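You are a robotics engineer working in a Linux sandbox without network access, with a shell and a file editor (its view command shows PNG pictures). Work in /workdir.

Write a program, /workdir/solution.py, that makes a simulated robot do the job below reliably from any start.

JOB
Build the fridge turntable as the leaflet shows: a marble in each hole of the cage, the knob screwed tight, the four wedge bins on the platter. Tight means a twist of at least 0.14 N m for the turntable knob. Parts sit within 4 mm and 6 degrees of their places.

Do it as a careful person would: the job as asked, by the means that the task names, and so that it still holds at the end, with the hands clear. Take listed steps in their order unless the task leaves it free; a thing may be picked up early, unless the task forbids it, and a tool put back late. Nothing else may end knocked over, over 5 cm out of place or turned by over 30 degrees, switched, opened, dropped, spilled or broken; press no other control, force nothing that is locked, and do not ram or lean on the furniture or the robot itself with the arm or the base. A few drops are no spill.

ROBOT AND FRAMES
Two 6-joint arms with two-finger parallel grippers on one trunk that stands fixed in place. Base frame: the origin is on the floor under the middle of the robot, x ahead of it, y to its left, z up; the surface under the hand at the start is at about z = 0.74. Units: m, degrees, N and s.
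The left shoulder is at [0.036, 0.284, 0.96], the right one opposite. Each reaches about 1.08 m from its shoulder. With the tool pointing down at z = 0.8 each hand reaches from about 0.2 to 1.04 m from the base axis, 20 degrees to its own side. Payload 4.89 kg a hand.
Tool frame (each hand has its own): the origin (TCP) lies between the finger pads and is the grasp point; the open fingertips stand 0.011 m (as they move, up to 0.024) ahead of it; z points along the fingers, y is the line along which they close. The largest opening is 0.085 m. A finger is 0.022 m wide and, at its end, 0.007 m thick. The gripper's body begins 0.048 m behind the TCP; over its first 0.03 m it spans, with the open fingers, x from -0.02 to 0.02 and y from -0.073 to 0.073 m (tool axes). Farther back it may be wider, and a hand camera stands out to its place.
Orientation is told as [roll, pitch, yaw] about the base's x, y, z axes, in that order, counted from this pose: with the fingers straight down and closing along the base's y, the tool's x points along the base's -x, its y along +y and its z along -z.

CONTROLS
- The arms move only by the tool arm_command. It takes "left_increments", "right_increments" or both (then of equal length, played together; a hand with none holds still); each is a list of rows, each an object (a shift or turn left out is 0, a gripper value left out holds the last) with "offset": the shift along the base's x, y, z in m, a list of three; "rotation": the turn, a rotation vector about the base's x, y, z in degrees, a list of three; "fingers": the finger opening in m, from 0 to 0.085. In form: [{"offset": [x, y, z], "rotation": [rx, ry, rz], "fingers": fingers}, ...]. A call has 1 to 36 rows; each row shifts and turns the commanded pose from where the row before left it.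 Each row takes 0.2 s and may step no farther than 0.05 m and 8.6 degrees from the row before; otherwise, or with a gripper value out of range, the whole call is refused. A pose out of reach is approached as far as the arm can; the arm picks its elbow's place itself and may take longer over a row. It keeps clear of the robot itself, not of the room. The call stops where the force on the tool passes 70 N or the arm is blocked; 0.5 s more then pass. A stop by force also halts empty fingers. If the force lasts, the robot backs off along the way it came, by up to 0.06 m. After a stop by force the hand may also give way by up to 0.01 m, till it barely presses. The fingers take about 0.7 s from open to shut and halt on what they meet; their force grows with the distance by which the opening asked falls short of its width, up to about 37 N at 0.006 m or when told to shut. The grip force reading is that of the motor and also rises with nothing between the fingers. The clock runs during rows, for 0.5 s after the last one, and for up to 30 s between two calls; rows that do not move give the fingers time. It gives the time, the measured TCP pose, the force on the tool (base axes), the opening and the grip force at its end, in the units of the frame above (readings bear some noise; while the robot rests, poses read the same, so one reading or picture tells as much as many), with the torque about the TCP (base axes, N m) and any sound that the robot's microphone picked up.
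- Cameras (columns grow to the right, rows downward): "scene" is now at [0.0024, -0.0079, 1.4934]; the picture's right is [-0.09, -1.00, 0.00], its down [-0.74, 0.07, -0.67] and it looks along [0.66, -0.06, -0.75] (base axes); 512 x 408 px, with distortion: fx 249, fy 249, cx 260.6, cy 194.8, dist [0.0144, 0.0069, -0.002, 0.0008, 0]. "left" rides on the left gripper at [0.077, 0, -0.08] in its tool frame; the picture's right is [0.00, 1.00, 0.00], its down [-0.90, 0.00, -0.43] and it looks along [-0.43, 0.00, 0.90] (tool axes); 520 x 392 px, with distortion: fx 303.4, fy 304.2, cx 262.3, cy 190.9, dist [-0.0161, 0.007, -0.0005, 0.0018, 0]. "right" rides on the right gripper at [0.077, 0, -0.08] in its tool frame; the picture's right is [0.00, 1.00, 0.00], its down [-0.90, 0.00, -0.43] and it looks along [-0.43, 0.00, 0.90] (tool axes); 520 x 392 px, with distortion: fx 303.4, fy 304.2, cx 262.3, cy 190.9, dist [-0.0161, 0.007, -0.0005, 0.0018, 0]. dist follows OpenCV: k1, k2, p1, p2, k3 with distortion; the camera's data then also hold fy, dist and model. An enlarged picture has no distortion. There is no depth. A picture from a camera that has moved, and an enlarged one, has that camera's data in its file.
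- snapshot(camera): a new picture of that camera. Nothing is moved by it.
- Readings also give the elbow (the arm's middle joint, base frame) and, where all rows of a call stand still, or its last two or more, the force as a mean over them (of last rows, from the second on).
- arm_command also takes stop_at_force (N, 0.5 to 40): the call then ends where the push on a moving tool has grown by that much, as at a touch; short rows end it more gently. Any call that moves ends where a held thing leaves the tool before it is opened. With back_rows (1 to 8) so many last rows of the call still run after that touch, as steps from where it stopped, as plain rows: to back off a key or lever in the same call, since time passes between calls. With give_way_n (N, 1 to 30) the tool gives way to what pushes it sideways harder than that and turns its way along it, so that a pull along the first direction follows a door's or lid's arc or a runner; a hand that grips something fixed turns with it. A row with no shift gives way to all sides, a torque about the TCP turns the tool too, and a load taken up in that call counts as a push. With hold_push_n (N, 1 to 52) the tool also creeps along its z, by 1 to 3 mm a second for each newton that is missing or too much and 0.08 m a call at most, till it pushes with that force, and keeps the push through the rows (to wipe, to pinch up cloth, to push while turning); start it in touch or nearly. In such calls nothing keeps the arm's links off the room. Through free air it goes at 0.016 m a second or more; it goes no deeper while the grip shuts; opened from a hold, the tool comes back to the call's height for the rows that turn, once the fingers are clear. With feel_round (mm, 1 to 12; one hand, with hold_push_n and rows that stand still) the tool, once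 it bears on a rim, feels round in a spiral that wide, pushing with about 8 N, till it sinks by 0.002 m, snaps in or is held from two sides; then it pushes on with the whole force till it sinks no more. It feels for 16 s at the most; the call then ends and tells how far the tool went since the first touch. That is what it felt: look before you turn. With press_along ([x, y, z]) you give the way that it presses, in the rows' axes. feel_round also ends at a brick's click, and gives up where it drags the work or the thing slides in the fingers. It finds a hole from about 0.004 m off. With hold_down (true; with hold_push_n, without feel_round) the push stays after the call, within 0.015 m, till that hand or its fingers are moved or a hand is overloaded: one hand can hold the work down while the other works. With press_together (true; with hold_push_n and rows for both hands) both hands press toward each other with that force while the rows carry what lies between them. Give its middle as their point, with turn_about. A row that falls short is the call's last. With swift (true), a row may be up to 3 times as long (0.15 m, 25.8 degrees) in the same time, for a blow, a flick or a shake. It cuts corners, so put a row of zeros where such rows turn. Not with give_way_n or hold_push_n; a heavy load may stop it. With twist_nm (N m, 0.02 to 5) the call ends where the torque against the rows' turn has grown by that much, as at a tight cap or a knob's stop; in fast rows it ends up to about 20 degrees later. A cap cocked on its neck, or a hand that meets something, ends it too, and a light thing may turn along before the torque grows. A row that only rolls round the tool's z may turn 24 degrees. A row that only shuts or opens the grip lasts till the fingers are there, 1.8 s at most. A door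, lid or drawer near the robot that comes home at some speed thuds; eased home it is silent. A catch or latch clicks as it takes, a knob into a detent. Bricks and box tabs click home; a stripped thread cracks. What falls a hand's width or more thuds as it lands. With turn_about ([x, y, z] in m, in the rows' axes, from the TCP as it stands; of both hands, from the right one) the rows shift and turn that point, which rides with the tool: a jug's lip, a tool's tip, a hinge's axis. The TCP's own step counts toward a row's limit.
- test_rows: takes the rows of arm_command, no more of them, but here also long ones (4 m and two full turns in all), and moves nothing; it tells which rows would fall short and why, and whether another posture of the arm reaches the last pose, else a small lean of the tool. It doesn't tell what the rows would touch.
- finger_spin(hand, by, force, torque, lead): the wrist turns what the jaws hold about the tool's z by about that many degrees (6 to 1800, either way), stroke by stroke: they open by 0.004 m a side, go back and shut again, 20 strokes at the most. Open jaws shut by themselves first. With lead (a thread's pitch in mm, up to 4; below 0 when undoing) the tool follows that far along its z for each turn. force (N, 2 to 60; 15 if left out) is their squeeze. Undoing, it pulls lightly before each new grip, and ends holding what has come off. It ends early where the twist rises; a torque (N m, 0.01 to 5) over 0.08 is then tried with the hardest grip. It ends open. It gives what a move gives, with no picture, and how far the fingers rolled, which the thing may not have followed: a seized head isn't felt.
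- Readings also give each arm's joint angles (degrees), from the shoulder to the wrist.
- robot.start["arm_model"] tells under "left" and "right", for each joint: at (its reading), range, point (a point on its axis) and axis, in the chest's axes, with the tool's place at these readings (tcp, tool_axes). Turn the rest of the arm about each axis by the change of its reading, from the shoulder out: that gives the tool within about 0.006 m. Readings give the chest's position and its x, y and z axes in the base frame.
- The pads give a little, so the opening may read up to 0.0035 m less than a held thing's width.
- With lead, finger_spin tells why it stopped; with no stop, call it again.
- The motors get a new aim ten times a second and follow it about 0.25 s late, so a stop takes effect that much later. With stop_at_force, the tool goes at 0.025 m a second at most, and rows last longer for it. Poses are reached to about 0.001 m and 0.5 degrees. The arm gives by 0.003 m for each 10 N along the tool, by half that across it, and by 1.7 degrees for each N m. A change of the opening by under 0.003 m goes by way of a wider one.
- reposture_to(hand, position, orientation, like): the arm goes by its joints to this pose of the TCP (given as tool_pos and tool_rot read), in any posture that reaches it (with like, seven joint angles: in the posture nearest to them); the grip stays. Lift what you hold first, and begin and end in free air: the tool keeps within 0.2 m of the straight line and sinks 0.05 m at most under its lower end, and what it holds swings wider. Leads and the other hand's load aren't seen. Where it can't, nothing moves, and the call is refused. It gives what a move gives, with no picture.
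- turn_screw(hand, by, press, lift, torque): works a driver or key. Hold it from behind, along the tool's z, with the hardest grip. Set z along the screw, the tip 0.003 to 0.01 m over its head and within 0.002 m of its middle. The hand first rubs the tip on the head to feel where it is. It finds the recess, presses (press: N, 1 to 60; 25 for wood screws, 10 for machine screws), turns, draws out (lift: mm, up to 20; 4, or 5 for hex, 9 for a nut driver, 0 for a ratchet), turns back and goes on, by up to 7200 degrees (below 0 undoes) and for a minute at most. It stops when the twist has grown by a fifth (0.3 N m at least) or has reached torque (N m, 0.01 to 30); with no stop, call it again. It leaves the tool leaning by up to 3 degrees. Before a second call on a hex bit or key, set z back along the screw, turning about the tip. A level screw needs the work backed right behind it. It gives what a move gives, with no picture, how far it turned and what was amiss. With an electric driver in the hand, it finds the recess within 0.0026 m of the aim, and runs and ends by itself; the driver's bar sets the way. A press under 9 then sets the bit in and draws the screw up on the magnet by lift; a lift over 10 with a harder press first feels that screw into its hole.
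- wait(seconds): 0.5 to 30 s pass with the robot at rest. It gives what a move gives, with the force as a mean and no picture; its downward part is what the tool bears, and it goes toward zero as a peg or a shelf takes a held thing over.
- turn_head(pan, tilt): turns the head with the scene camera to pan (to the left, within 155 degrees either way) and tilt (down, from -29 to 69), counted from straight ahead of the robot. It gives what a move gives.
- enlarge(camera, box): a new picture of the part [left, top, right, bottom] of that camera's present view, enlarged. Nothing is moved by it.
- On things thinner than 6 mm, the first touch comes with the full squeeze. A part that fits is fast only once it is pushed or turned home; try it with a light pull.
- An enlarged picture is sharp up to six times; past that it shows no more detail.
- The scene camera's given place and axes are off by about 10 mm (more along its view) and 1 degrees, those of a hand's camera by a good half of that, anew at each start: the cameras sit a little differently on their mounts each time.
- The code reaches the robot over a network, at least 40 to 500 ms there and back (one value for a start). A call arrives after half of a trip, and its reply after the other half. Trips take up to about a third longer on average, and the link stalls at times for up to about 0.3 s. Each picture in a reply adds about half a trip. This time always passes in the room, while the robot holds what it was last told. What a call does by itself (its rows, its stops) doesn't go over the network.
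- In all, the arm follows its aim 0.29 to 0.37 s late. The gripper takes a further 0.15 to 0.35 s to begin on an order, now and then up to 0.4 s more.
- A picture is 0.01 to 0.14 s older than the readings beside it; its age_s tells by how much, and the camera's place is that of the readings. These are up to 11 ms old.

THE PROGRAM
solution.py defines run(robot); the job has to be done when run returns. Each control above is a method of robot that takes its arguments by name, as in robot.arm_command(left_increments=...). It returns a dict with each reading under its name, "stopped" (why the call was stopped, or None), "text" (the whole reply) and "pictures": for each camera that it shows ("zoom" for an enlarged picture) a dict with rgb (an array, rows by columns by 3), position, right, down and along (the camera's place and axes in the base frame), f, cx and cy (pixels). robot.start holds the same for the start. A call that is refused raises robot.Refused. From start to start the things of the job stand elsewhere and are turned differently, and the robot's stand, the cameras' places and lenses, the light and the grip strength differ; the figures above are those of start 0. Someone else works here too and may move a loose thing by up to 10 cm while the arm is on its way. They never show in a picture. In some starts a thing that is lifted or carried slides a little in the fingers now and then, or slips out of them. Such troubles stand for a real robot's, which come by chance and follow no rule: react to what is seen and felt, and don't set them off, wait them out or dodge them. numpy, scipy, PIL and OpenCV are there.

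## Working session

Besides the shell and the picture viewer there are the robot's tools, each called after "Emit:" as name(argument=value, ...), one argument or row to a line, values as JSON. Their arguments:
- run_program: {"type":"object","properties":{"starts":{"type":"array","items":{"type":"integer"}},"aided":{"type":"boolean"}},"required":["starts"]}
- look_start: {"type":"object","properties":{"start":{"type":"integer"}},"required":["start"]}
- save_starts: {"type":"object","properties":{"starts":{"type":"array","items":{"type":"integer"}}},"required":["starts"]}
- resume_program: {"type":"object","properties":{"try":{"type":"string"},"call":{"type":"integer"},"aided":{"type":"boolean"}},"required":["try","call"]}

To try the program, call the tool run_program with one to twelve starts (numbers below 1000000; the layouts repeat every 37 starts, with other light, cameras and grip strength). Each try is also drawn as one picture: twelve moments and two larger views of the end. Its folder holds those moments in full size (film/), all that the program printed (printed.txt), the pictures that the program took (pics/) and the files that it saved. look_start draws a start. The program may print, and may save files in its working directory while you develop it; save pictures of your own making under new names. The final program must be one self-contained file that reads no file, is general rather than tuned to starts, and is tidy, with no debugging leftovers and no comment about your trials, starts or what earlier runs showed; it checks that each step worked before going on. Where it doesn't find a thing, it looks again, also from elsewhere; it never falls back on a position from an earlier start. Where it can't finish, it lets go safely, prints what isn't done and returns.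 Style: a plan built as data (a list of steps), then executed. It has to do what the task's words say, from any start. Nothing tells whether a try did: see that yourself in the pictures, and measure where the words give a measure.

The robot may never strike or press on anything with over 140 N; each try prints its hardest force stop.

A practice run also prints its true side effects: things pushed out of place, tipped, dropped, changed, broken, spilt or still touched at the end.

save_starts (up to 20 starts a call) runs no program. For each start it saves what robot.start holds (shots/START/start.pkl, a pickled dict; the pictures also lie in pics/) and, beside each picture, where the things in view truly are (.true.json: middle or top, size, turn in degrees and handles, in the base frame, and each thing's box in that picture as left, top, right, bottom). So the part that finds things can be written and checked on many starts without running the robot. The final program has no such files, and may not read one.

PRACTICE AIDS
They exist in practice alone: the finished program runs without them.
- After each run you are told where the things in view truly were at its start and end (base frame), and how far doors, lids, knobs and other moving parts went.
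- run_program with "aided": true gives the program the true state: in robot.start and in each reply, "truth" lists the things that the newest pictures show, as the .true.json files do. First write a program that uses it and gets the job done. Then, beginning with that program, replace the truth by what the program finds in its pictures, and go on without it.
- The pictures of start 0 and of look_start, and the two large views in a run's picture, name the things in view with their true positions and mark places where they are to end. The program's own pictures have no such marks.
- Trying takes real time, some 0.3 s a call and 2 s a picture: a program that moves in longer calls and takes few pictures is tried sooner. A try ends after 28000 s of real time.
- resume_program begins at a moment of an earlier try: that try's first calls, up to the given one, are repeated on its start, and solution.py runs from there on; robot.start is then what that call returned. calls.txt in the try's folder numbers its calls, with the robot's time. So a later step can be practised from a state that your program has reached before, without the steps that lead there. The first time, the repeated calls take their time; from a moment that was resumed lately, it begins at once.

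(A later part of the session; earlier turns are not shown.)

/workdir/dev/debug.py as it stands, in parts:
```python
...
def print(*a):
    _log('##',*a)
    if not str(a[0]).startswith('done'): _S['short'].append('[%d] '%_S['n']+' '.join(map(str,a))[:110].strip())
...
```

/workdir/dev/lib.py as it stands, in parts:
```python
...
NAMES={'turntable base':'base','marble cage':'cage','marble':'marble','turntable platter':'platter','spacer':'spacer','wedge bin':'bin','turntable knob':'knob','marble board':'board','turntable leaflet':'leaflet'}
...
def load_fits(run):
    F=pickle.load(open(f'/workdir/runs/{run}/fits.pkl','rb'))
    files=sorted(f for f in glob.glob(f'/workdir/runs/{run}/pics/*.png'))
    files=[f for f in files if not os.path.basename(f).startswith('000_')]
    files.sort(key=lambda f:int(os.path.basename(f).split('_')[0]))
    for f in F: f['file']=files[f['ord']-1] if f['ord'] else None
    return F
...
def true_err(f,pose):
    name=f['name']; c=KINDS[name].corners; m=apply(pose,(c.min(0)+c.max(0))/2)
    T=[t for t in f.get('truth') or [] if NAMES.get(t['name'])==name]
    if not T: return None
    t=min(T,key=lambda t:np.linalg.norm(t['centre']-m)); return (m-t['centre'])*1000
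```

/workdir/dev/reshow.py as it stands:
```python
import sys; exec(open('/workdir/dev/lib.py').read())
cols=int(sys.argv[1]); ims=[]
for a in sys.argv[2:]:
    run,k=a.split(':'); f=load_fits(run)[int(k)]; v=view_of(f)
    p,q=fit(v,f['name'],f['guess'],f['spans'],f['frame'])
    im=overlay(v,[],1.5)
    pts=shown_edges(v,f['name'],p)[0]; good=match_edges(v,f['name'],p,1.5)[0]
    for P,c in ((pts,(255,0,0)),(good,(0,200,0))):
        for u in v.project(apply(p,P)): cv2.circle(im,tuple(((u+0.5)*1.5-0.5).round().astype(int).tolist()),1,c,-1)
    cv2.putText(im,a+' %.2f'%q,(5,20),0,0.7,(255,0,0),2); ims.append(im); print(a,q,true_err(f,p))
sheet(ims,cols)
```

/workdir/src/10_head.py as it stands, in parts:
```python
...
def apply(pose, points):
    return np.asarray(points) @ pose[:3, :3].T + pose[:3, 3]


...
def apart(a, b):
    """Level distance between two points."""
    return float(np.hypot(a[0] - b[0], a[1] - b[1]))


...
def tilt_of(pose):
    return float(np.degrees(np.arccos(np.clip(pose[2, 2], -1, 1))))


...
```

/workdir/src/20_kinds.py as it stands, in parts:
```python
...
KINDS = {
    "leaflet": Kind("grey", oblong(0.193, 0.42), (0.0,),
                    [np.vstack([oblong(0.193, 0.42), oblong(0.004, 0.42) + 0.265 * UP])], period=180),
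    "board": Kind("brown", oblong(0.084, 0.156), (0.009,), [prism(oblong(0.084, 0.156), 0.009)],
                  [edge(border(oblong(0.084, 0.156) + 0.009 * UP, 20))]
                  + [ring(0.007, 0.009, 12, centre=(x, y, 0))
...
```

Emit:
run_program(
  starts=[2,3,4,5],
  aided=true,
)

```text
start 2: the program ran to its end; ended at 1198 s after 573 calls; force stops 0; side effects: none; picture: runs/011_start2/film.png
truly, at the start (base frame, m): turntable base middle [0.735, -0.1, 0.792], turned -90.0 degrees; marble cage middle [0.62, -0.315, 0.749], turned 2.0 degrees; marble middle [0.825, -0.284, 0.75], turned 107.0 degrees; marble middle [0.979, -0.074, 0.75], turned 106.0 degrees; marble middle [0.737, -0.269, 0.75], turned -9.0 degrees; marble middle [0.574, -0.174, 0.75], turned 175.0 degrees; marble middle [0.883, -0.222, 0.75], turned 113.0 degrees; marble middle [0.904, 0.224, 0.75], turned 147.0 degrees; marble middle [0.927, -0.283, 0.75], turned 157.0 degrees; marble middle [0.971, -0.174, 0.75], turned 58.0 degrees; turntable platter middle [0.703, 0.149, 0.765], turned 15.0 degrees; spacer middle [0.976, -0.341, 0.746], turned -149.0 degrees; wedge bin middle [0.66, -0.535, 0.767], turned 109.0 degrees; wedge bin middle [0.906, -0.509, 0.767], turned 172.0 degrees; wedge bin middle [0.925, 0.079, 0.767], turned -90.0 degrees; wedge bin middle [0.838, 0.362, 0.767], turned -168.0 degrees
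truly, at the end (base frame, m): turntable platter middle [0.735, -0.1, 0.795], turned -2.0 degrees; spacer middle [0.734, -0.1, 0.826], turned -134.0 degrees; wedge bin middle [0.79, -0.155, 0.801], turned -91.0 degrees; wedge bin middle [0.68, -0.152, 0.801], turned 178.0 degrees; wedge bin middle [0.789, -0.048, 0.801], turned -2.0 degrees; wedge bin middle [0.683, -0.042, 0.801], turned 87.0 degrees; turntable knob middle [0.735, -0.1, 0.848], turned 86.0 degrees
[358] setback: the spacer does not go down the post | [569] setback: no loose bin is to be seen | pics 146 cpu 64

start 3: the program ran to its end; ended at 1114 s after 491 calls; force stops 0; side effects: none; picture: runs/011_start3/film.png
truly, at the start (base frame, m): turntable base middle [0.545, -0.063, 0.792], turned 155.0 degrees; marble cage middle [0.654, -0.308, 0.749], turned -82.0 degrees; marble middle [0.823, -0.232, 0.75], turned 41.0 degrees; marble middle [0.832, -0.282, 0.75], turned -153.0 degrees; marble middle [0.768, -0.317, 0.75], turned -142.0 degrees; marble middle [0.819, 0.051, 0.75], turned 133.0 degrees; marble middle [0.733, -0.13, 0.75], turned -172.0 degrees; marble middle [0.845, -0.352, 0.75], turned -48.0 degrees; turntable platter middle [0.623, 0.224, 0.765], turned 102.0 degrees; spacer middle [0.911, -0.272, 0.746], turned -86.0 degrees; wedge bin middle [0.635, -0.476, 0.767], turned -116.0 degrees; wedge bin middle [0.82, -0.52, 0.767], turned 12.0 degrees; wedge bin middle [0.954, 0.076, 0.767], turned 20.0 degrees; wedge bin middle [0.911, 0.29, 0.767], turned -164.0 degrees; turntable knob middle [0.872, -0.209, 0.755], turned -93.0 degrees
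truly, at the end (base frame, m): turntable platter middle [0.545, -0.063, 0.795], turned 75.0 degrees; spacer middle [0.545, -0.063, 0.826], turned -69.0 degrees; wedge bin middle [0.583, -0.13, 0.801], turned -106.0 degrees; wedge bin middle [0.612, -0.023, 0.801], turned -15.0 degrees; wedge bin middle [0.507, 0.003, 0.801], turned 74.0 degrees; wedge bin middle [0.48, -0.102, 0.801], turned 165.0 degrees; turntable knob middle [0.545, -0.064, 0.848], turned 111.0 degrees
 | pics 120 cpu 56

start 4: the program ran to its end; ended at 1183 s after 517 calls; force stops 0; side effects: none; picture: runs/011_start4/film.png
truly, at the start (base frame, m): turntable base middle [0.645, 0.032, 0.792], turned -93.0 degrees; marble cage middle [0.614, -0.163, 0.749], turned -94.0 degrees; marble middle [0.802, -0.055, 0.75], turned 89.0 degrees; marble middle [0.776, 0.266, 0.75], turned -180.0 degrees; marble middle [0.5, -0.062, 0.75], turned -80.0 degrees; marble middle [0.826, 0.166, 0.75], turned 134.0 degrees; marble middle [0.841, -0.106, 0.75], turned -93.0 degrees; marble middle [0.81, -0.226, 0.75], turned 159.0 degrees; marble middle [0.522, 0.102, 0.75], turned -155.0 degrees; marble middle [0.803, -0.106, 0.75], turned -99.0 degrees; turntable platter middle [0.505, 0.35, 0.765], turned 77.0 degrees; spacer middle [0.876, 0.012, 0.746], turned 103.0 degrees; wedge bin middle [0.629, -0.369, 0.767], turned 0.0 degrees; wedge bin middle [0.867, -0.327, 0.767], turned 84.0 degrees; wedge bin middle [0.903, 0.28, 0.767], turned -129.0 degrees; wedge bin middle [0.937, 0.446, 0.767], turned 30.0 degrees
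truly, at the end (base frame, m): turntable platter middle [0.644, 0.032, 0.795], turned 46.0 degrees; spacer middle [0.644, 0.032, 0.826], turned 102.0 degrees; wedge bin middle [0.54, -0.211, 0.767], turned 149.0 degrees; wedge bin middle [0.75, -0.211, 0.767], turned 149.0 degrees; wedge bin middle [0.419, 0.179, 0.767], turned 151.0 degrees; wedge bin middle [0.937, 0.446, 0.767], turned 30.0 degrees; turntable knob middle [0.644, 0.032, 0.848], turned 36.0 degrees
[171] setback: the right arm did not get there: it fell short | [404] setback: the bin does not go down into its quarter | [432] setback: the bin does not go down into its quarter | [458] setback: the bin does not go down into its quarter | [483] setback: the bin does not go down into its quarter | [509] setback: the bin does not go down into its quarter | [516] Not done: bin 1 on the platter; bin 2 on the platter; bin 3 on the platter; bin 4 on the platter | pics 125 cpu 64

start 5: the program ran to its end; ended at 651 s after 351 calls; force stops 0; side effects: none; picture: runs/011_start5/film.png
truly, at the start (base frame, m): turntable base middle [0.585, 0.1, 0.792], turned -90.0 degrees; marble cage middle [0.546, -0.102, 0.749], turned -105.0 degrees; marble middle [0.825, 0.112, 0.75], turned 103.0 degrees; marble middle [0.698, -0.008, 0.75], turned -99.0 degrees; marble middle [0.768, -0.091, 0.75], turned 9.0 degrees; marble middle [0.83, 0.238, 0.75], turned -177.0 degrees; marble middle [0.831, 0.043, 0.75], turned 70.0 degrees; marble middle [0.746, -0.131, 0.75], turned 105.0 degrees; marble middle [0.775, -0.018, 0.75], turned -27.0 degrees; marble middle [0.789, 0.165, 0.759], turned 91.0 degrees; turntable platter middle [0.518, 0.41, 0.765], turned -133.0 degrees; spacer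 middle [0.755, -0.33, 0.746], turned -96.0 degrees; wedge bin middle [0.408, -0.28, 0.767], turned 76.0 degrees; wedge bin middle [0.733, -0.229, 0.767], turned -157.0 degrees; wedge bin middle [0.791, 0.332, 0.767], turned -118.0 degrees; wedge bin middle [0.792, 0.574, 0.767], turned 2.0 degrees
truly, at the end (base frame, m): turntable base middle [0.585, 0.1, 0.792], turned -90.0 degrees; marble cage middle [0.585, 0.099, 0.759], turned -30.0 degrees; marble middle [0.529, 0.084, 0.76], turned 110.0 degrees; marble middle [0.6, 0.044, 0.76], turned -54.0 degrees; marble middle [0.535, 0.128, 0.76], turned -20.0 degrees; marble middle [0.64, 0.114, 0.76], turned 86.0 degrees; marble middle [0.613, 0.148, 0.76], turned -26.0 degrees; marble middle [0.555, 0.049, 0.76], turned 105.0 degrees; marble middle [0.635, 0.07, 0.76], turned 51.0 degrees; marble middle [0.57, 0.154, 0.76], turned 37.0 degrees; turntable platter middle [0.518, 0.41, 0.765], turned -133.0 degrees; spacer middle [0.755, -0.33, 0.746], turned -96.0 degrees; wedge bin middle [0.408, -0.28, 0.767], turned 76.0 degrees; wedge bin middle [0.733, -0.229, 0.767], turned -157.0 degrees; wedge bin middle [0.791, 0.332, 0.767], turned -118.0 degrees; wedge bin middle [0.792, 0.574, 0.767], turned 2.0 degrees
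[307] setback: the platter does not lie as expected | [317] setback: the platter does not lie as expected | [327] setback: the platter does not lie as expected | [337] setback: the platter does not lie as expected | [347] setback: the platter does not lie as expected | [350] Not done: platter on the marbles; spacer on the post; knob on the thread; knob screwed tight; bin 1 on the pla | pics 104 cpu 49
```

```bash
cd /workdir && cat > dev/lg.sh <<'EOF'
#!/bin/sh
# lg.sh run from to
awk -v a=$2 -v b=$3 '{n=substr($1,2)+0; if(n>=a&&n<=b) print}' /workdir/runs/$1/log.txt | sed "s/'stop_at_force'/saf/; s/\[\"stopped in row.*the force on the tool changed.*/TOUCH/; s/arm_command//; s/  */ /g; s/ [0-9]*s\]/]/; s/truetilt/tt/" | cut -c1-${4:-200}
EOF
chmod +x dev/lg.sh; dev/lg.sh 011_start2 346 359; dev/lg.sh 011_start2 500 575 | grep -v things; echo; dev/lg.sh 011_start4 169 171 300;  dev/lg.sh 011_start4 315 416 | grep "platter\|finger_spin\|bin " ; echo; dev/lg.sh 011_start5 303 307
```

```text
[346] right {saf: 4.0} [0.9734, -0.3406, 0.7666] [-0.4, -12.0, 0.1] F [0.5, 0.3, 0.0] Tz -0.02 w 0.0444 []
[348] taken w 0.028
[351] fit#106 carry/check_hold spacer q 0.98 at [737.8 -95.9 864. ] moved [-0.4 1. -0.1] tilt 1.2 ERR [-1.2 0.1 -0. ] tt 0
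[355] right {saf: 4} [0.7349, -0.1001, 0.8679] [-0.5, -11.0, 15.2] F [-1.0, -0.1, -1.1] Tz 0.01 w 0.0275 TOUCH
[356] right {saf: 6} [0.7346, -0.0999, 0.8589] [-0.5, -11.1, 15.2] F [-0.6, 0.2, 0.1] Tz 0.0 w 0.0275 TOUCH
[357] right {saf: 8} [0.7342, -0.1002, 0.8578] [-0.5, -11.1, 15.2] F [-0.2, 0.7, 0.7] Tz 0.0 w 0.0268 TOUCH
[358] right {saf: 10} [0.7344, -0.1001, 0.8578] [-0.5, -11.1, 15.2] F [0.2, 1.0, 0.5] Tz 0.01 w 0.0268 TOUCH
[358] ## setback: the spacer does not go down the post
[500] fit#151 inspect/measure bin q 0.99 at [837.9 362.8 767.5] moved [-0.1 0.8 0. ] tilt 0.0 ERR [-0.1 0.8 0.5] tt 0 yawerr 0.2
[500] take left bin [837.9 362.8 767.5] lean 0 posture 0.660 -37 open 0.02 gap 30.0
[503] fit#152 take/measure bin q 0.89 at [837.6 363. 767.5] moved [-0.3 0.2 0. ] tilt 0.0 ERR [-0.4 1. 0.5] tt 0 yawerr 0.2
[506] left {saf: 4.0} [0.8229, 0.3409, 0.7943] [0.0, 0.1, -32.9] F [-0.3, -0.2, 0.2] Tz 0.0 w 0.02 []
[508] taken w 0.004
[511] fit#153 carry/check_hold bin q 0.90 at [673.8 -28.3 838.6] moved [ 0.7 0.4 -0.8] tilt 0.8 ERR [ 0.8 0.7 -0.4] tt 0 yawerr -0.5
[515] left {saf: 4.0} [0.6667, -0.0225, 0.828] [-0.1, 0.0, -138.4] F [0.0, -0.1, 1.0] Tz 0.02 w 0.0042 TOUCH
[520] fit#154 attempt/has_bins platter q 0.53 at [735. -99.2 795. ] moved [-0.8 -0.6 0. ] tilt 0.0 ERR [-0. 0.8 0. ] tt 0 yawerr -1.8
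[520] fit#155 attempt/has_bins bin q 0.78 at [790.1 -47.1 800.4] moved [-2.6 1.7 -1.1] tilt 0.6 ERR [ 1.1 0.9 -0.6] tt 0 yawerr 0.3
[520] fit#156 attempt/has_bins bin q 0.87 at [683.6 -41.8 800.1] moved [-0.9 -0.3 -1.4] tilt 1.5 ERR [ 0.6 0.2 -0.9] tt 0 yawerr 0.5
[520] fit#157 attempt/has_bins bin q 0.85 at [ 682.3 -151.7 799. ] moved [ 5.1 -2. -2.5] tilt 2.0 ERR [ 2.3 0.3 -2. ] tt 0 yawerr -0.4
[520] fit#158 attempt/has_bins bin q 0.77 at [ 790.7 -154.2 800.7] moved [ 5.3 2.7 -0.8] tilt 0.6 ERR [ 0.7 0.8 -0.3] tt 0 yawerr -0.2
[520] ## done: bin 3 on the platter
[569] ## setback: no loose bin is to be seen
[572] fit#172 attempt/has_bins platter q 0.77 at [735.4 -99.2 795. ] moved [0.4 0.1 0. ] tilt 0.0 ERR [0.4 0.8 0. ] tt 0 yawerr -1.8
[572] fit#173 attempt/has_bins bin q 0.81 at [787.9 -47.2 802.6] moved [-5.1 1.5 1.1] tilt 0.5 ERR [-1.1 0.8 1.6] tt 0 yawerr 0.5
[572] fit#174 attempt/has_bins bin q 0.88 at [684.5 -42.4 799.7] moved [-0.3 -1. -1.8] tilt 2.0 ERR [ 1.5 -0.4 -1.3] tt 0 yawerr 0.8
[572] fit#175 attempt/has_bins bin q 0.83 at [ 680. -150.9 802.8] moved [ 2.3 -1.2 1.3] tilt 0.6 ERR [-0. 1.1 1.8] tt 0 yawerr 0.2
[572] fit#176 attempt/has_bins bin q 0.61 at [ 789.4 -152.5 802.5] moved [3.5 4.3 1. ] tilt 1.4 ERR [-0.6 2.5 1.5] tt 0 yawerr 0.9
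[572] ## done: bin 4 on the platter

[169] fit#50 has_marbles/see_seated cage q 0.93 at [644. 31.9 758.7] moved [0.1 0.1 0. ] tilt 0.0 ERR [-0. -0.1 -0.3] tt 0 yawerr 0.7
[169] fit#51 has_marbles/see_seated cage q 0.93 at [644. 31.9 758.7] moved [-0. -0. 0.1] tilt 0.2 ERR [-0. -0.1 -0.3] tt 0 yawerr 0.7
[169] ## done: marble 4 in the cage
[170] ASTRAY aim [834.6 -58.9 915.8] [-13.5 3.2 -99. ] posture 0.799 -28 is [835.3 -58.4 921.8] [-13.2 3.1 -99.1] [14.9, 63.6, 0.0, 22.8, 79.5, 86.3, 28.0]
[171] ASTRAY aim [834.6 -58.9 915.8] [-13.5 3.2 -99. ] posture 0.799 -28 is [835.3 -58.3 921.8] [-13.2 3.1 -99.1] [14.9, 63.6, 0.0, 22.9, 79.6, 86.3, 28.0]
[171] ## setback: the right arm did not get there: it fell short
[315] fit#99 carry/check_hold platter q 0.76 at [641.1 30.7 881.1] moved [-0. -0.7 0.3] tilt 0.5 ERR [-0.9 -0.3 0.1] tt 0 yawerr -0.8
[325] fit#100 is_seated/see_seated platter q 0.62 at [643.5 31.4 794.7] moved [ 0.2 -0.3 0. ] tilt 0.0 ERR [-0.5 -0.6 -0.3] tt 0 yawerr -43.4
[325] fit#101 is_seated/see_seated platter q 0.60 at [643.4 31.5 795.2] moved [-0.1 0.1 0.5] tilt 0.2 ERR [-0.6 -0.5 0.2] tt 0 yawerr -43.6
[325] ## done: platter on the marbles
[379] finger_spin left {'hand': 'left', 'by': 1800, 'force': 20, 'torque': 0.22, 'lead': 1.5} [0.6445, 0.0331, 0.8745] [0.6, 0.4, -173.3] F [0.5, 0.4, -0.2] Tz 0.05 w 0.0532 ['fingers rolled: 1050.0',
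[380] finger_spin left {'hand': 'left', 'by': 1800, 'force': 20, 'torque': 0.22, 'lead': 1.5} [0.6443, 0.0318, 0.8741] [-0.1, -0.6, -77.0] F [0.4, 0.1, 0.1] Tz -0.01 w 0.0528 ['fingers rolled: 847.0',
[389] fit#118 inspect/measure bin q 1.00 at [ 629.1 -369.5 767.2] moved [-0.9 0.5 0. ] tilt 0.0 ERR [ 0.1 -0.5 0.2] tt 0 yawerr 0.2
[389] take right bin [ 629.1 -369.5 767.2] lean 0 posture 0.482 -38 open 0.02 gap 30.0
[392] fit#119 take/measure bin q 0.93 at [ 629.8 -369.7 767.2] moved [ 0.7 -0.2 0. ] tilt 0.0 ERR [ 0.8 -0.7 0.2] tt 0 yawerr 0.2
[400] fit#120 carry/check_hold bin q 0.87 at [711.1 -32.2 837.1] moved [ 0.5 -0.7 -0. ] tilt 0.4 ERR [ 0.1 -0.2 0.1] tt 0 yawerr 0.8
[404] ## setback: the bin does not go down into its quarter
[411] fit#121 attempt/has_bins platter q 0.61 at [644.8 31.5 794.7] moved [1.3 0.1 0. ] tilt 0.0 ERR [ 0.8 -0.5 -0.3] tt 0 yawerr 42.2
[411] fit#122 attempt/has_bins bin q 0.18 at [704.9 81.3 794.8] moved [ 4.2 -2.6 -6.4] tilt 5.2 ERR [-198.1 -198.7 27.8] tt 0 yawerr 124.5
[411] fit#123 attempt/has_bins bin q 0.42 at [584.6 77.7 794.2] moved [-7.7 -9.7 -7. ] tilt 6.0 ERR [104.6 257.7 27.2] tt 0 yawerr 171.7
[411] fit#124 attempt/has_bins bin q 0.27 at [584.6 -20.2 802.4] moved [-4.3 0.8 1.2] tilt 8.7 ERR [104.6 159.8 35.4] tt 0 yawerr -96.2
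[411] fit#125 attempt/has_bins bin q 0.25 at [690.5 -19. 793.6] moved [-6.8 5.5 -7.6] tilt 4.6 ERR [210.5 161. 26.6] tt 0 yawerr -4.8
[415] fit#127 inspect/measure bin q 0.94 at [ 866.7 -327.1 767.2] moved [0.7 0.9 0. ] tilt 0.0 ERR [-0.3 -0.1 0.2] tt 0 yawerr 1.0
[415] take right bin [ 866.7 -327.1 767.2] lean 0 posture 0.690 42 open 0.02 gap 30.0

[303] things pic 85 lea(964,4) boa(747,100) bin(408,-280) bin(736,-230) spa(754,-328) kno(686,-66) bin(786,334) pla(518,410) bin(792,576)
[304] fit#99 inspect/measure platter q 0.59 at [517.8 410. 765.2] moved [-0.2 -0. 0. ] tilt 0.0 ERR [-0.2 -0. 0.2] tt 0 yawerr 43.1
[304] take left platter [517.8 410. 750.2] lean 0 posture 0.345 -4 open 0.047 gap 30.0
[307] fit#100 take/measure platter q 0.44 at [517.7 410.1 765.2] moved [-0.1 0.1 0. ] tilt 0.0 ERR [-0.3 0.1 0.2] tt 0 yawerr -43.6
[307] ## setback: the platter does not lie as expected
```

```bash
cd /workdir && cat > dev/events.py <<'EOF'
exec(open('/workdir/dev/lib.py').read())
import re
for run in sys.argv[1:]:
    F=load_fits(run); out=[]; seen={}
    for k,f in enumerate(F):
        if f['name'] and f['who'][1]=='check_hold':
            e=true_err(f,f['guess'])
            if e is None: e=(f['guess']-f['pose'])[:3,3]*1000
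            if np.abs(e).max()>2.2: out.append('SLIDE #%d %s %s tilt %.1f q %.2f'%(k,f['name'],-e.round(1),tilt_of(f['pose']),f['q']))
    first=[t for f in F[:19] for t in f.get('truth') or []]
    for k,f in enumerate(F):
        if f['name'] and f['who'][0]=='take':
            c=KINDS[f['name']].corners; m=apply(f['pose'],(c.min(0)+c.max(0))/2)
            d=[apart(apply(p,KINDS[n].middle),m) for n,p in F[0]['things'] if n==f['name']]+[apart(t['centre'],m) for t in first if NAMES.get(t['name'])==f['name']]
            if not d or min(d)>0.02: out.append('NEWPLACE #%d %s %s %.0f'%(k,f['name'],(m*1000).round(),1000*min(d+[9])))
    print(run,' | '.join(out))
EOF
python3 dev/events.py 007_start{0,1,5} 010_start0 011_start{2,3,4,5}; cat runs/01[01]*/moves.txt | python3 -c "
import sys,re
E=[]
for l in sys.stdin:
    m=re.search(r'J(\[[^\]]*\])',l)
    if m: E.append(eval(m.group(1))[3])
print(sorted(E)[:20])"; cat runs/01[01]*/moves.txt | sed 's/.*J\[[^]]*\]//' | sed 's/[0-9]\+/N/g' | cut -c1-250 | sort | uniq -c | sort -rn | head; dev/lg.sh 011_start2 425 499 | grep "has_bins\|##" | awk '$6>0.5 || /##/' | cut -c1-150;  grep -h "triang" runs/011*/log.txt | sed -n '2~2p' | wc -l; grep -h "take/measure marble" runs/011*/log.txt | sed 's/.*moved//' | cut -c1-50 | paste - - - 
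```

```text
007_start0 SLIDE #52 marble [-1.9  0.8  3. ] tilt 0.1 q 0.67
007_start1 SLIDE #27 marble [ 0.3 -0.1  3.5] tilt 0.3 q 0.92 | SLIDE #33 marble [-0.6 -0.   3.2] tilt 11.9 q 1.00 | SLIDE #46 marble [-1.4  0.6  2.6] tilt 0.2 q 0.92 | SLIDE #52 marble [-0.4 -0.8  2.9] tilt 0.1 q 0.83 | SLIDE #83 marble [-0.5 -0.5  2.5] tilt 0.3 q 0.84 | SLIDE #98 platter [ 161.5 -471.3    7.5] tilt 7.2 q 0.06 | SLIDE #105 platter [ 161.9 -468.2    7.7] tilt 11.1 q 0.01 | SLIDE #112 platter [ 161.6 -470.1    7.8] tilt 6.3 q 0.03 | SLIDE #128 platter [ 160.  -351.6    8.1] tilt 9.5 q 0.07 | SLIDE #131 platter [ 162.5 -471.4    4.5] tilt 6.9 q 0.03 | SLIDE #146 platter [ 162.7 -351.9    5.4] tilt 11.6 q 0.08 | SLIDE #162 platter [ 163.1 -351.5    6.4] tilt 12.0 q 0.11 | NEWPLACE #96 platter [ 541. -270.  765.] 527
007_start5 
010_start0 
011_start2 NEWPLACE #111 spacer [662.  91. 746.] 524
011_start3 
011_start4 NEWPLACE #137 bin [ 480. -180.  767.] 240 | NEWPLACE #146 bin [ 749. -210.  767.] 166
011_start5 
[19.5, 19.6, 20.2, 20.2, 21.2, 21.8, 22.1, 22.2, 22.8, 22.9, 23.5, 23.6, 23.7, 23.9, 23.9, 24.0, 24.3, 24.8, 24.9, 24.9]
   1757  []
     35  ["stopped in row N (right hand): the force on the tool changed by as much as was asked; the commanded pose now lies on the row's line, as far along as the tool got"]
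     16  ["stopped in row N (left hand): the force on the tool changed by as much as was asked; the commanded pose now lies on the row's line, as far along as the tool got"]
      4  ['fingers rolled: N.N', 'strokes: N']
      4  ['fingers rolled: N.N', 'strokes: N', 'stopped: the twist at the wrist rose to the torque asked for']
[426] ## done: knob screwed tight
[449] fit#127 attempt/has_bins platter q 0.85 at [734.6 -98.3 795. ] moved [-1.3 0.7 0. ] tilt 0.0 ERR [-0.4 0.7 0. ] tt 0 yawerr 0.3
[449] fit#131 attempt/has_bins bin q 0.86 at [ 792.1 -151.8 801.4] moved [ 3.9 1.4 -0.2] tilt 0.9 ERR [0.1 1.2 0.4] tt 0 yawerr 0.5
[449] ## done: bin 1 on the platter
[473] fit#136 attempt/has_bins platter q 0.82 at [735. -98.6 795. ] moved [ 0.4 -0.3 0. ] tilt 0.0 ERR [-0. 1.4 0. ] tt 0 yawerr 0.4
[473] fit#139 attempt/has_bins bin q 0.94 at [ 680.5 -152.3 802.1] moved [ 1.3 -1. 0.5] tilt 0.4 ERR [-0.5 0.7 1.1] tt 0 yawerr 1.3
[473] fit#140 attempt/has_bins bin q 0.79 at [ 790.7 -153.1 801.9] moved [3.1 1.2 0.4] tilt 0.5 ERR [-0.3 0.9 0.9] tt 0 yawerr 0.4
[473] ## done: bin 2 on the platter
[496] fit#145 attempt/has_bins platter q 0.80 at [735.8 -98.6 795. ] moved [0.8 0. 0. ] tilt 0.0 ERR [0.8 0.4 0. ] tt 0 yawerr -0.8
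[496] fit#146 attempt/has_bins bin q 0.90 at [792.4 -47.5 799.3] moved [-0.2 -0.4 -2.2] tilt 1.0 ERR [ 2.4 0.5 -1.7] tt 0 yawerr -0.2
[496] fit#148 attempt/has_bins bin q 0.91 at [ 680.5 -150.5 802.9] moved [ 1.5 -0.4 1.4] tilt 0.8 ERR [-0.5 1.5 1.9] tt 0 yawerr 0.4
[496] fit#149 attempt/has_bins bin q 0.59 at [ 791.1 -152.6 801.3] moved [ 3.8 2.8 -0.2] tilt 1.1 ERR [0.1 1.4 0.3] tt 0 yawerr 0.9
32
 [-1.  -0.5  0. ] tilt 0.0 ERR [-1.4  0.5  0. ] tr	 [-0.1  0.3  0. ] tilt 0.0 ERR [-0.5  1.5  0. ] tr	 [-0.3 -0.   0. ] tilt 0.0 ERR [-0.7  0.5  0. ] tr
 [-1. -1.  0.] tilt 0.0 ERR [-0.6  0.2  0. ] truet	 [-0.6 -0.3  0. ] tilt 0.0 ERR [-0.8  0.6  0. ] tr	 [-0.5 -0.1  0. ] tilt 0.0 ERR [-1.6  0.6  0. ] tr
 [ 0.3 -0.9  0. ] tilt 0.0 ERR [-0.3 -0.6  0. ] tr	 [-0.4  0.2  0. ] tilt 0.0 ERR [0.5 0.6 0. ] truet	 [-0.2  0.3  0. ] tilt 0.0 ERR [-0.   1.   0.2] tr
 [ 0.5 -0.2  0. ] tilt 0.0 ERR [ 0.8  0.4 -0.1] tr	 [-0.3  0.3  0. ] tilt 0.0 ERR [-0.4  1.   0.6] tr	 [-0.4 -0.3  0. ] tilt 0.0 ERR [ 0.1  0.8 -0.1] tr
 [ 0.1 -0.4  0. ] tilt 0.0 ERR [ 0.3  0.  -0.1] tr	 [0.2 0.1 0. ] tilt 0.0 ERR [0.1 0.6 0.4] truetilt	 [-0.3 -0.5  0. ] tilt 0.0 ERR [-0.6  0.8 -0.1] tr
 [ 0.4 -0.3  0. ] tilt 0.0 ERR [0.3 0.6 0.1] truet	 [ 0.3 -0.2  0. ] tilt 0.0 ERR [ 0.2  0.1 -0.3] tr	 [0.3 0.1 0. ] tilt 0.0 ERR [ 0.2  0.4 -0.3] truet
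 [-0.1  0.2  0. ] tilt 0.0 ERR [-0.9 -0.1  0.4] tr	 [-0.1  0.1  0. ] tilt 0.0 ERR [-0.6  0.2 -0.3] tr	 [ 0.2 -0.5  0. ] tilt 0.0 ERR [ 0.6  0.2 -0.3] tr
 [0.2 0.4 0. ] tilt 0.0 ERR [-0.9  0.5 -0.3] truet	 [0.2 0.  0. ] tilt 0.0 ERR [-0.4  0.2 -0.3] truet	 [0.1 0.1 0. ] tilt 0.0 ERR [-1.2  0.1 -0.3] truet
 [0.3 0.  0. ] tilt 0.0 ERR [0.1 0.2 0.2] truetilt	 [-0.6 -0.2  0. ] tilt 0.0 ERR [-1.1  0.3  0.2] tr	 [-0.1 -0.4  0. ] tilt 0.0 ERR [-0.  -0.2  0.5] tr
 [0.  0.1 0. ] tilt 0.0 ERR [-0.6 -0.4  0.2] truet	 [-0.6  0.2  0. ] tilt 0.0 ERR [-0.5  0.4  0.2] tr	 [-0.7  0.1  0. ] tilt 0.0 ERR [-0.4  0.3  0.2] tr
 [-0.2 -0.1  0. ] tilt 0.0 ERR [ 0.1 -0.2  0.1] tr	 [-0.5  0.6  0. ] tilt 0.0 ERR [ 0.2 -0.1  0.2] tr	
```

```bash
cd /workdir && grep -n "\[0.4[34][0-9]*, -0.5[78]" runs/011_start4/moves.txt | grep arm_command | cut -c1-120; awk '{n=substr($1,2)+0; if(n>=166&&n<=190) print}' runs/011_start4/moves.txt | cut -c1-150; python3 dev/reshow.py 2 011_start2:149 011_start2:153 011_start2:145 010_start0:152
```

```text
2:[2] arm_command [0.4406, -0.5798, 1.0795] [0.0, 0.0, -20.0] w0.0855 J[-41.8, -13.4, 0.0, 111.0, 97.6, 90.0, -21.7] []
19:[36] arm_command [0.4399, -0.5816, 1.0793] [-0.1, 0.0, -19.8] w0.0855 J[-41.9, -13.3, 0.0, 111.0, 97.7, 90.1, -22.1] 
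139:[199] arm_command [0.4403, -0.5797, 1.0778] [-0.2, 0.0, -19.9] w0.0847 J[-41.6, -13.3, 0.0, 111.2, 97.9, 90.2, -21.7
276:[375] arm_command [0.4374, -0.5791, 1.079] [-0.3, -0.1, -19.8] w0.0847 J[-41.8, -13.9, 0.0, 111.5, 97.8, 90.2, -22.0
371:[491] arm_command [0.44, -0.5807, 1.0812] [0.0, 0.0, -19.9] w0.0851 J[-41.9, -13.4, 0.0, 110.7, 97.3, 90.0, -22.0] [
[166] arm_command [0.5874, 0.0469, 0.8227] [0.0, -0.2, 4.7] w0.0287 J[30.6, 39.4, 0.0, 85.5, 125.1, 90.1, 25.9] []
[167] arm_command [0.6675, 0.0491, 0.9501] [-0.1, 7.8, 27.2] w0.0855 J[27.6, 45.2, 0.0, 53.0, 90.4, 90.1, 0.5] []
[168] wait [0.6675, 0.0493, 0.9503] [-0.1, 7.8, 27.1] w0.0855 J[27.7, 45.2, 0.0, 53.0, 90.4, 90.1, 0.5] []
[170] arm_command [0.8353, -0.0584, 0.9218] [0.0, 7.8, -13.3] w0.0855 J[14.9, 63.6, 0.0, 22.8, 79.5, 86.3, 28.0] []
[171] wait [0.8353, -0.0583, 0.9218] [0.0, 7.8, -13.2] w0.0855 J[14.9, 63.6, 0.0, 22.9, 79.6, 86.3, 28.0] []
[172] arm_command [0.6665, 0.0487, 0.944] [-0.1, 7.9, 27.2] w0.0855 J[27.6, 45.2, 0.0, 53.8, 91.2, 90.0, 0.4] []
[173] wait [0.6668, 0.0486, 0.9439] [-0.1, 7.9, 27.2] w0.0855 J[27.6, 45.3, 0.0, 53.7, 91.1, 90.0, 0.4] []
[175] arm_command [0.8351, -0.0587, 0.9155] [0.1, 8.0, -13.3] w0.0855 J[14.9, 63.5, 0.0, 23.9, 80.4, 86.2, 27.9] []
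[176] wait [0.835, -0.0586, 0.9153] [0.1, 7.9, -13.2] w0.0855 J[14.9, 63.5, 0.0, 23.9, 80.5, 86.2, 27.9] []
[179] arm_command [0.8193, -0.1276, 0.9153] [0.1, 7.9, -13.3] w0.0855 J[10.6, 53.5, 0.0, 43.1, 89.4, 86.7, 23.7] []
[180] wait [0.8193, -0.1273, 0.915] [0.1, 7.9, -13.3] w0.0855 J[10.6, 53.6, 0.0, 43.0, 89.3, 86.7, 23.7] []
[182] arm_command [0.8028, -0.0552, 0.8004] [-0.1, 0.1, 95.9] w0.0357 J[16.9, 56.6, 0.0, 56.1, 112.8, 90.1, -79.0] []
[183] wait [0.8028, -0.0552, 0.8005] [-0.1, 0.1, 95.9] w0.0357 J[16.9, 56.6, 0.0, 56.1, 112.8, 90.1, -79.0] []
[185] arm_command [0.8028, -0.0552, 0.8005] [-0.1, 0.1, 95.9] w0.0357 J[16.9, 56.6, 0.0, 56.1, 112.8, 90.1, -79.0] []
[186] arm_command [0.8026, -0.0551, 0.7671] [-0.1, 0.1, 95.9] w0.0357 J[16.9, 58.8, 0.0, 57.1, 116.0, 90.1, -79.0] []
[187] arm_command [0.8025, -0.0551, 0.7671] [-0.1, 0.1, 95.9] w0.0195 J[16.9, 58.8, 0.0, 57.1, 116.0, 90.1, -79.0] []
[188] arm_command [0.8023, -0.0551, 0.7861] [-0.1, 0.1, 95.9] w0.0195 J[16.9, 57.4, 0.0, 56.7, 114.3, 90.1, -79.0] []
[189] arm_command [0.6286, -0.0243, 0.8061] [0.1, 0.1, 94.9] w0.0195 J[23.7, 39.4, 0.0, 88.3, 127.6, 90.0, -71.2] []
[190] wait [0.6286, -0.0242, 0.8063] [0.1, 0.1, 94.9] w0.0195 J[23.7, 39.4, 0.0, 88.3, 127.6, 90.0, -71.2] []
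011_start2:149 0.5919540229885057 [0.14 1.36 0.29]
011_start2:153 0.9 [ 0.8   0.67 -0.41]
011_start2:145 0.8 [0.79 0.36 0.01]
010_start0:152 0.8536585365853658 [-1.13 -0.26 -0.56]
```

View /workdir/view/a.png

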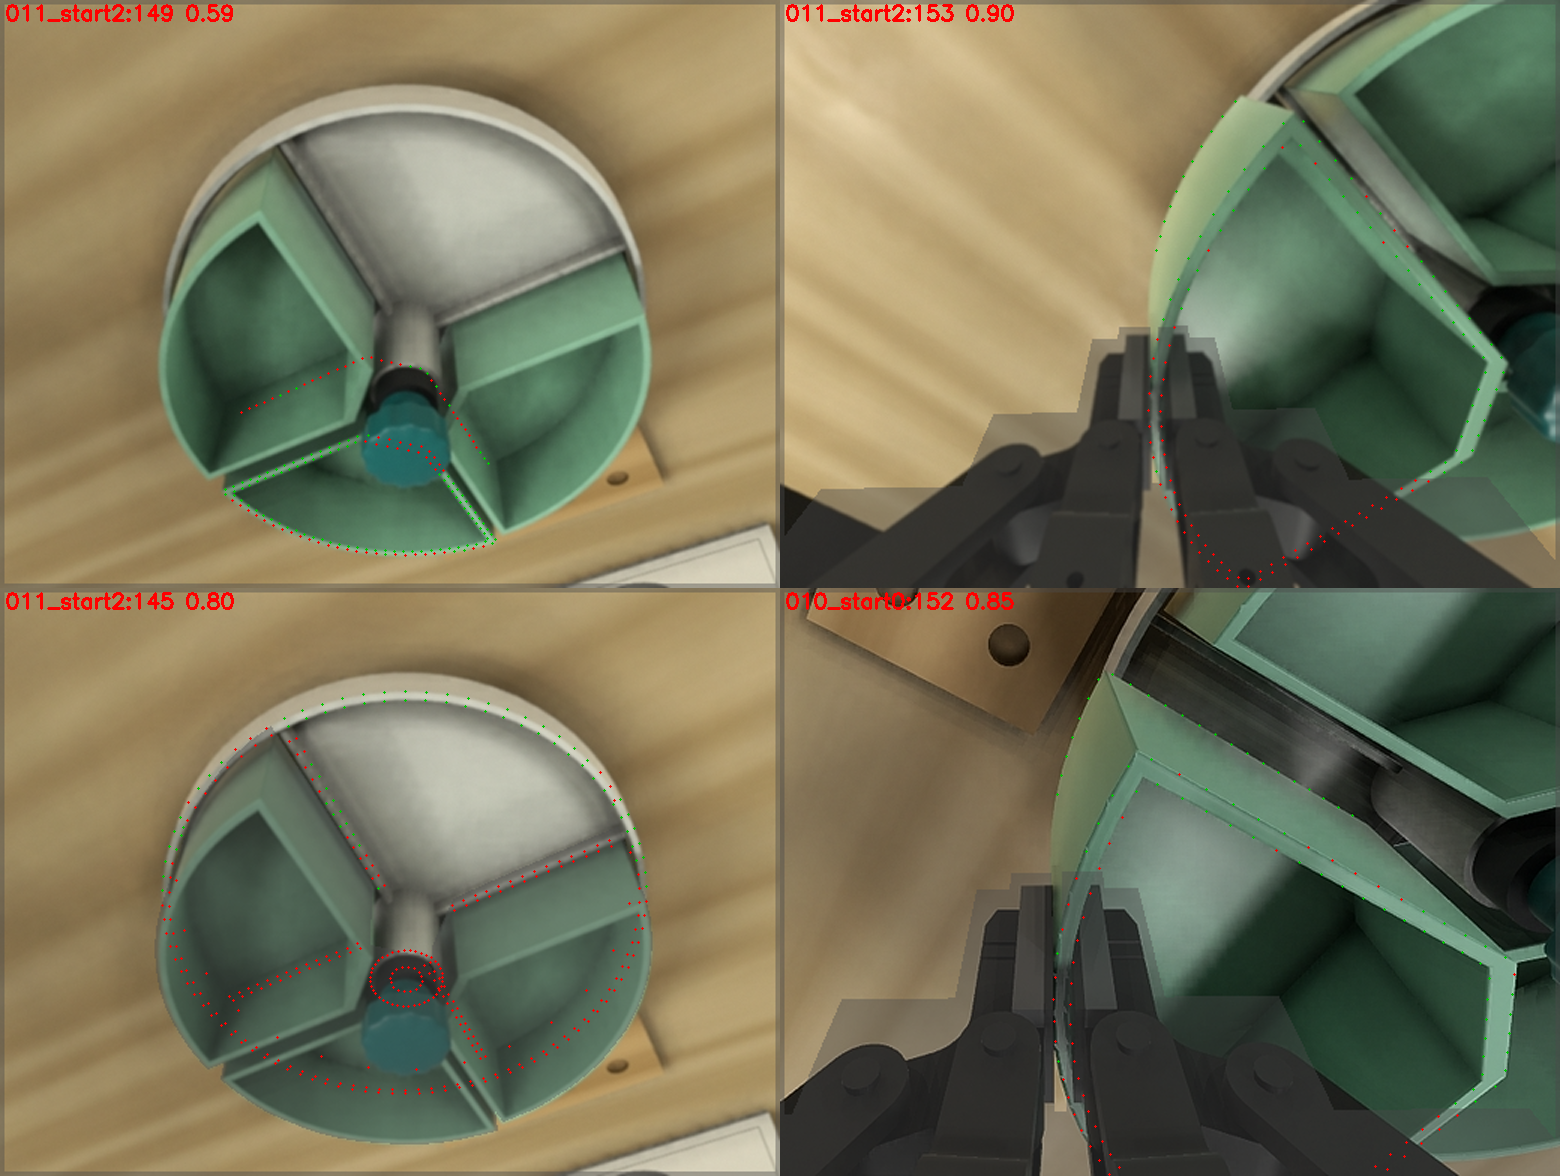

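```bash
cd /workdir && awk '{n=substr($1,2)+0; if(n>=148&&n<=166) print}' runs/011_start4/moves.txt | sed 's/J\[[^]]*\]//' | cut -c1-130; dev/lg.sh 011_start4 148 166
```

```text
[149] arm_command [0.5554, -0.1067, 0.9198] [0.1, 7.7, 25.5] w0.0853  []
[150] wait [0.5553, -0.1067, 0.9199] [0.0, 7.7, 25.5] w0.0853  []
[152] arm_command [0.4997, -0.0608, 0.8057] [-0.1, -0.1, 24.1] w0.0362  []
[153] wait [0.4997, -0.0609, 0.8059] [-0.1, -0.1, 24.1] w0.0362  []
[155] arm_command [0.4997, -0.0609, 0.8058] [-0.1, -0.1, 24.1] w0.0362  []
[156] arm_command [0.4992, -0.0611, 0.7661] [-0.1, -0.1, 24.1] w0.0362  []
[157] arm_command [0.4992, -0.0611, 0.7661] [-0.1, -0.1, 24.1] w0.0195  []
[158] arm_command [0.4992, -0.0612, 0.7858] [-0.1, -0.1, 24.1] w0.0195  []
[159] arm_command [0.5888, 0.0481, 0.8098] [0.0, -0.2, 4.7] w0.0195  []
[160] wait [0.5887, 0.0481, 0.8099] [0.0, -0.2, 4.7] w0.0195  []
[162] arm_command [0.5887, 0.0481, 0.8099] [0.0, -0.2, 4.7] w0.0195  []
[163] arm_command [0.5877, 0.0469, 0.8075] [0.0, -0.2, 4.7] w0.0195  []
[164] arm_command [0.5871, 0.0474, 0.7826] [0.0, -0.2, 4.7] w0.0195  []
[165] arm_command [0.587, 0.0474, 0.7825] [0.0, -0.2, 4.7] w0.0287  []
[166] arm_command [0.5874, 0.0469, 0.8227] [0.0, -0.2, 4.7] w0.0287  []
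[148] fit#46 inspect/triangulate marble q 0.93 at [499.9 -61.7 749.3] moved [-0.1 0.3 -0.4] tilt 0.0 ERR [-0.1 0.3 -0.7] tt 0
[151] fit#47 inspect/triangulate marble q 0.92 at [499.1 -61.8 748.5] moved [-0.8 -0. -0.8] tilt 0.0 ERR [-0.9 0.2 -1.5] tt 0
[151] take right marble [499.5 -61.9 749.7] lean 0 posture 0.453 -1 open 0.036 gap 30.0
[154] fit#48 take/measure marble q 0.82 at [499.4 -61.8 749.7] moved [-0.1 0.1 0. ] tilt 0.0 ERR [-0.6 0.2 -0.3] tt 0
[156] right {saf: 4.0} [0.4992, -0.0611, 0.7661] [-0.1, -0.1, 24.1] F [-0.3, 0.7, -0.3] Tz -0.01 w 0.0362 []
[158] taken w 0.019
[161] fit#49 carry/check_hold marble q 0.81 at [588.9 47.8 793.5] moved [0.2 0.3 0. ] tilt 0.1 ERR [-0.1 -0.2 0.5] tt 1
[164] right {saf: 3} [0.5871, 0.0474, 0.7826] [0.0, -0.2, 4.7] F [-0.2, 1.1, -0.2] Tz -0.01 w 0.0195 []
```

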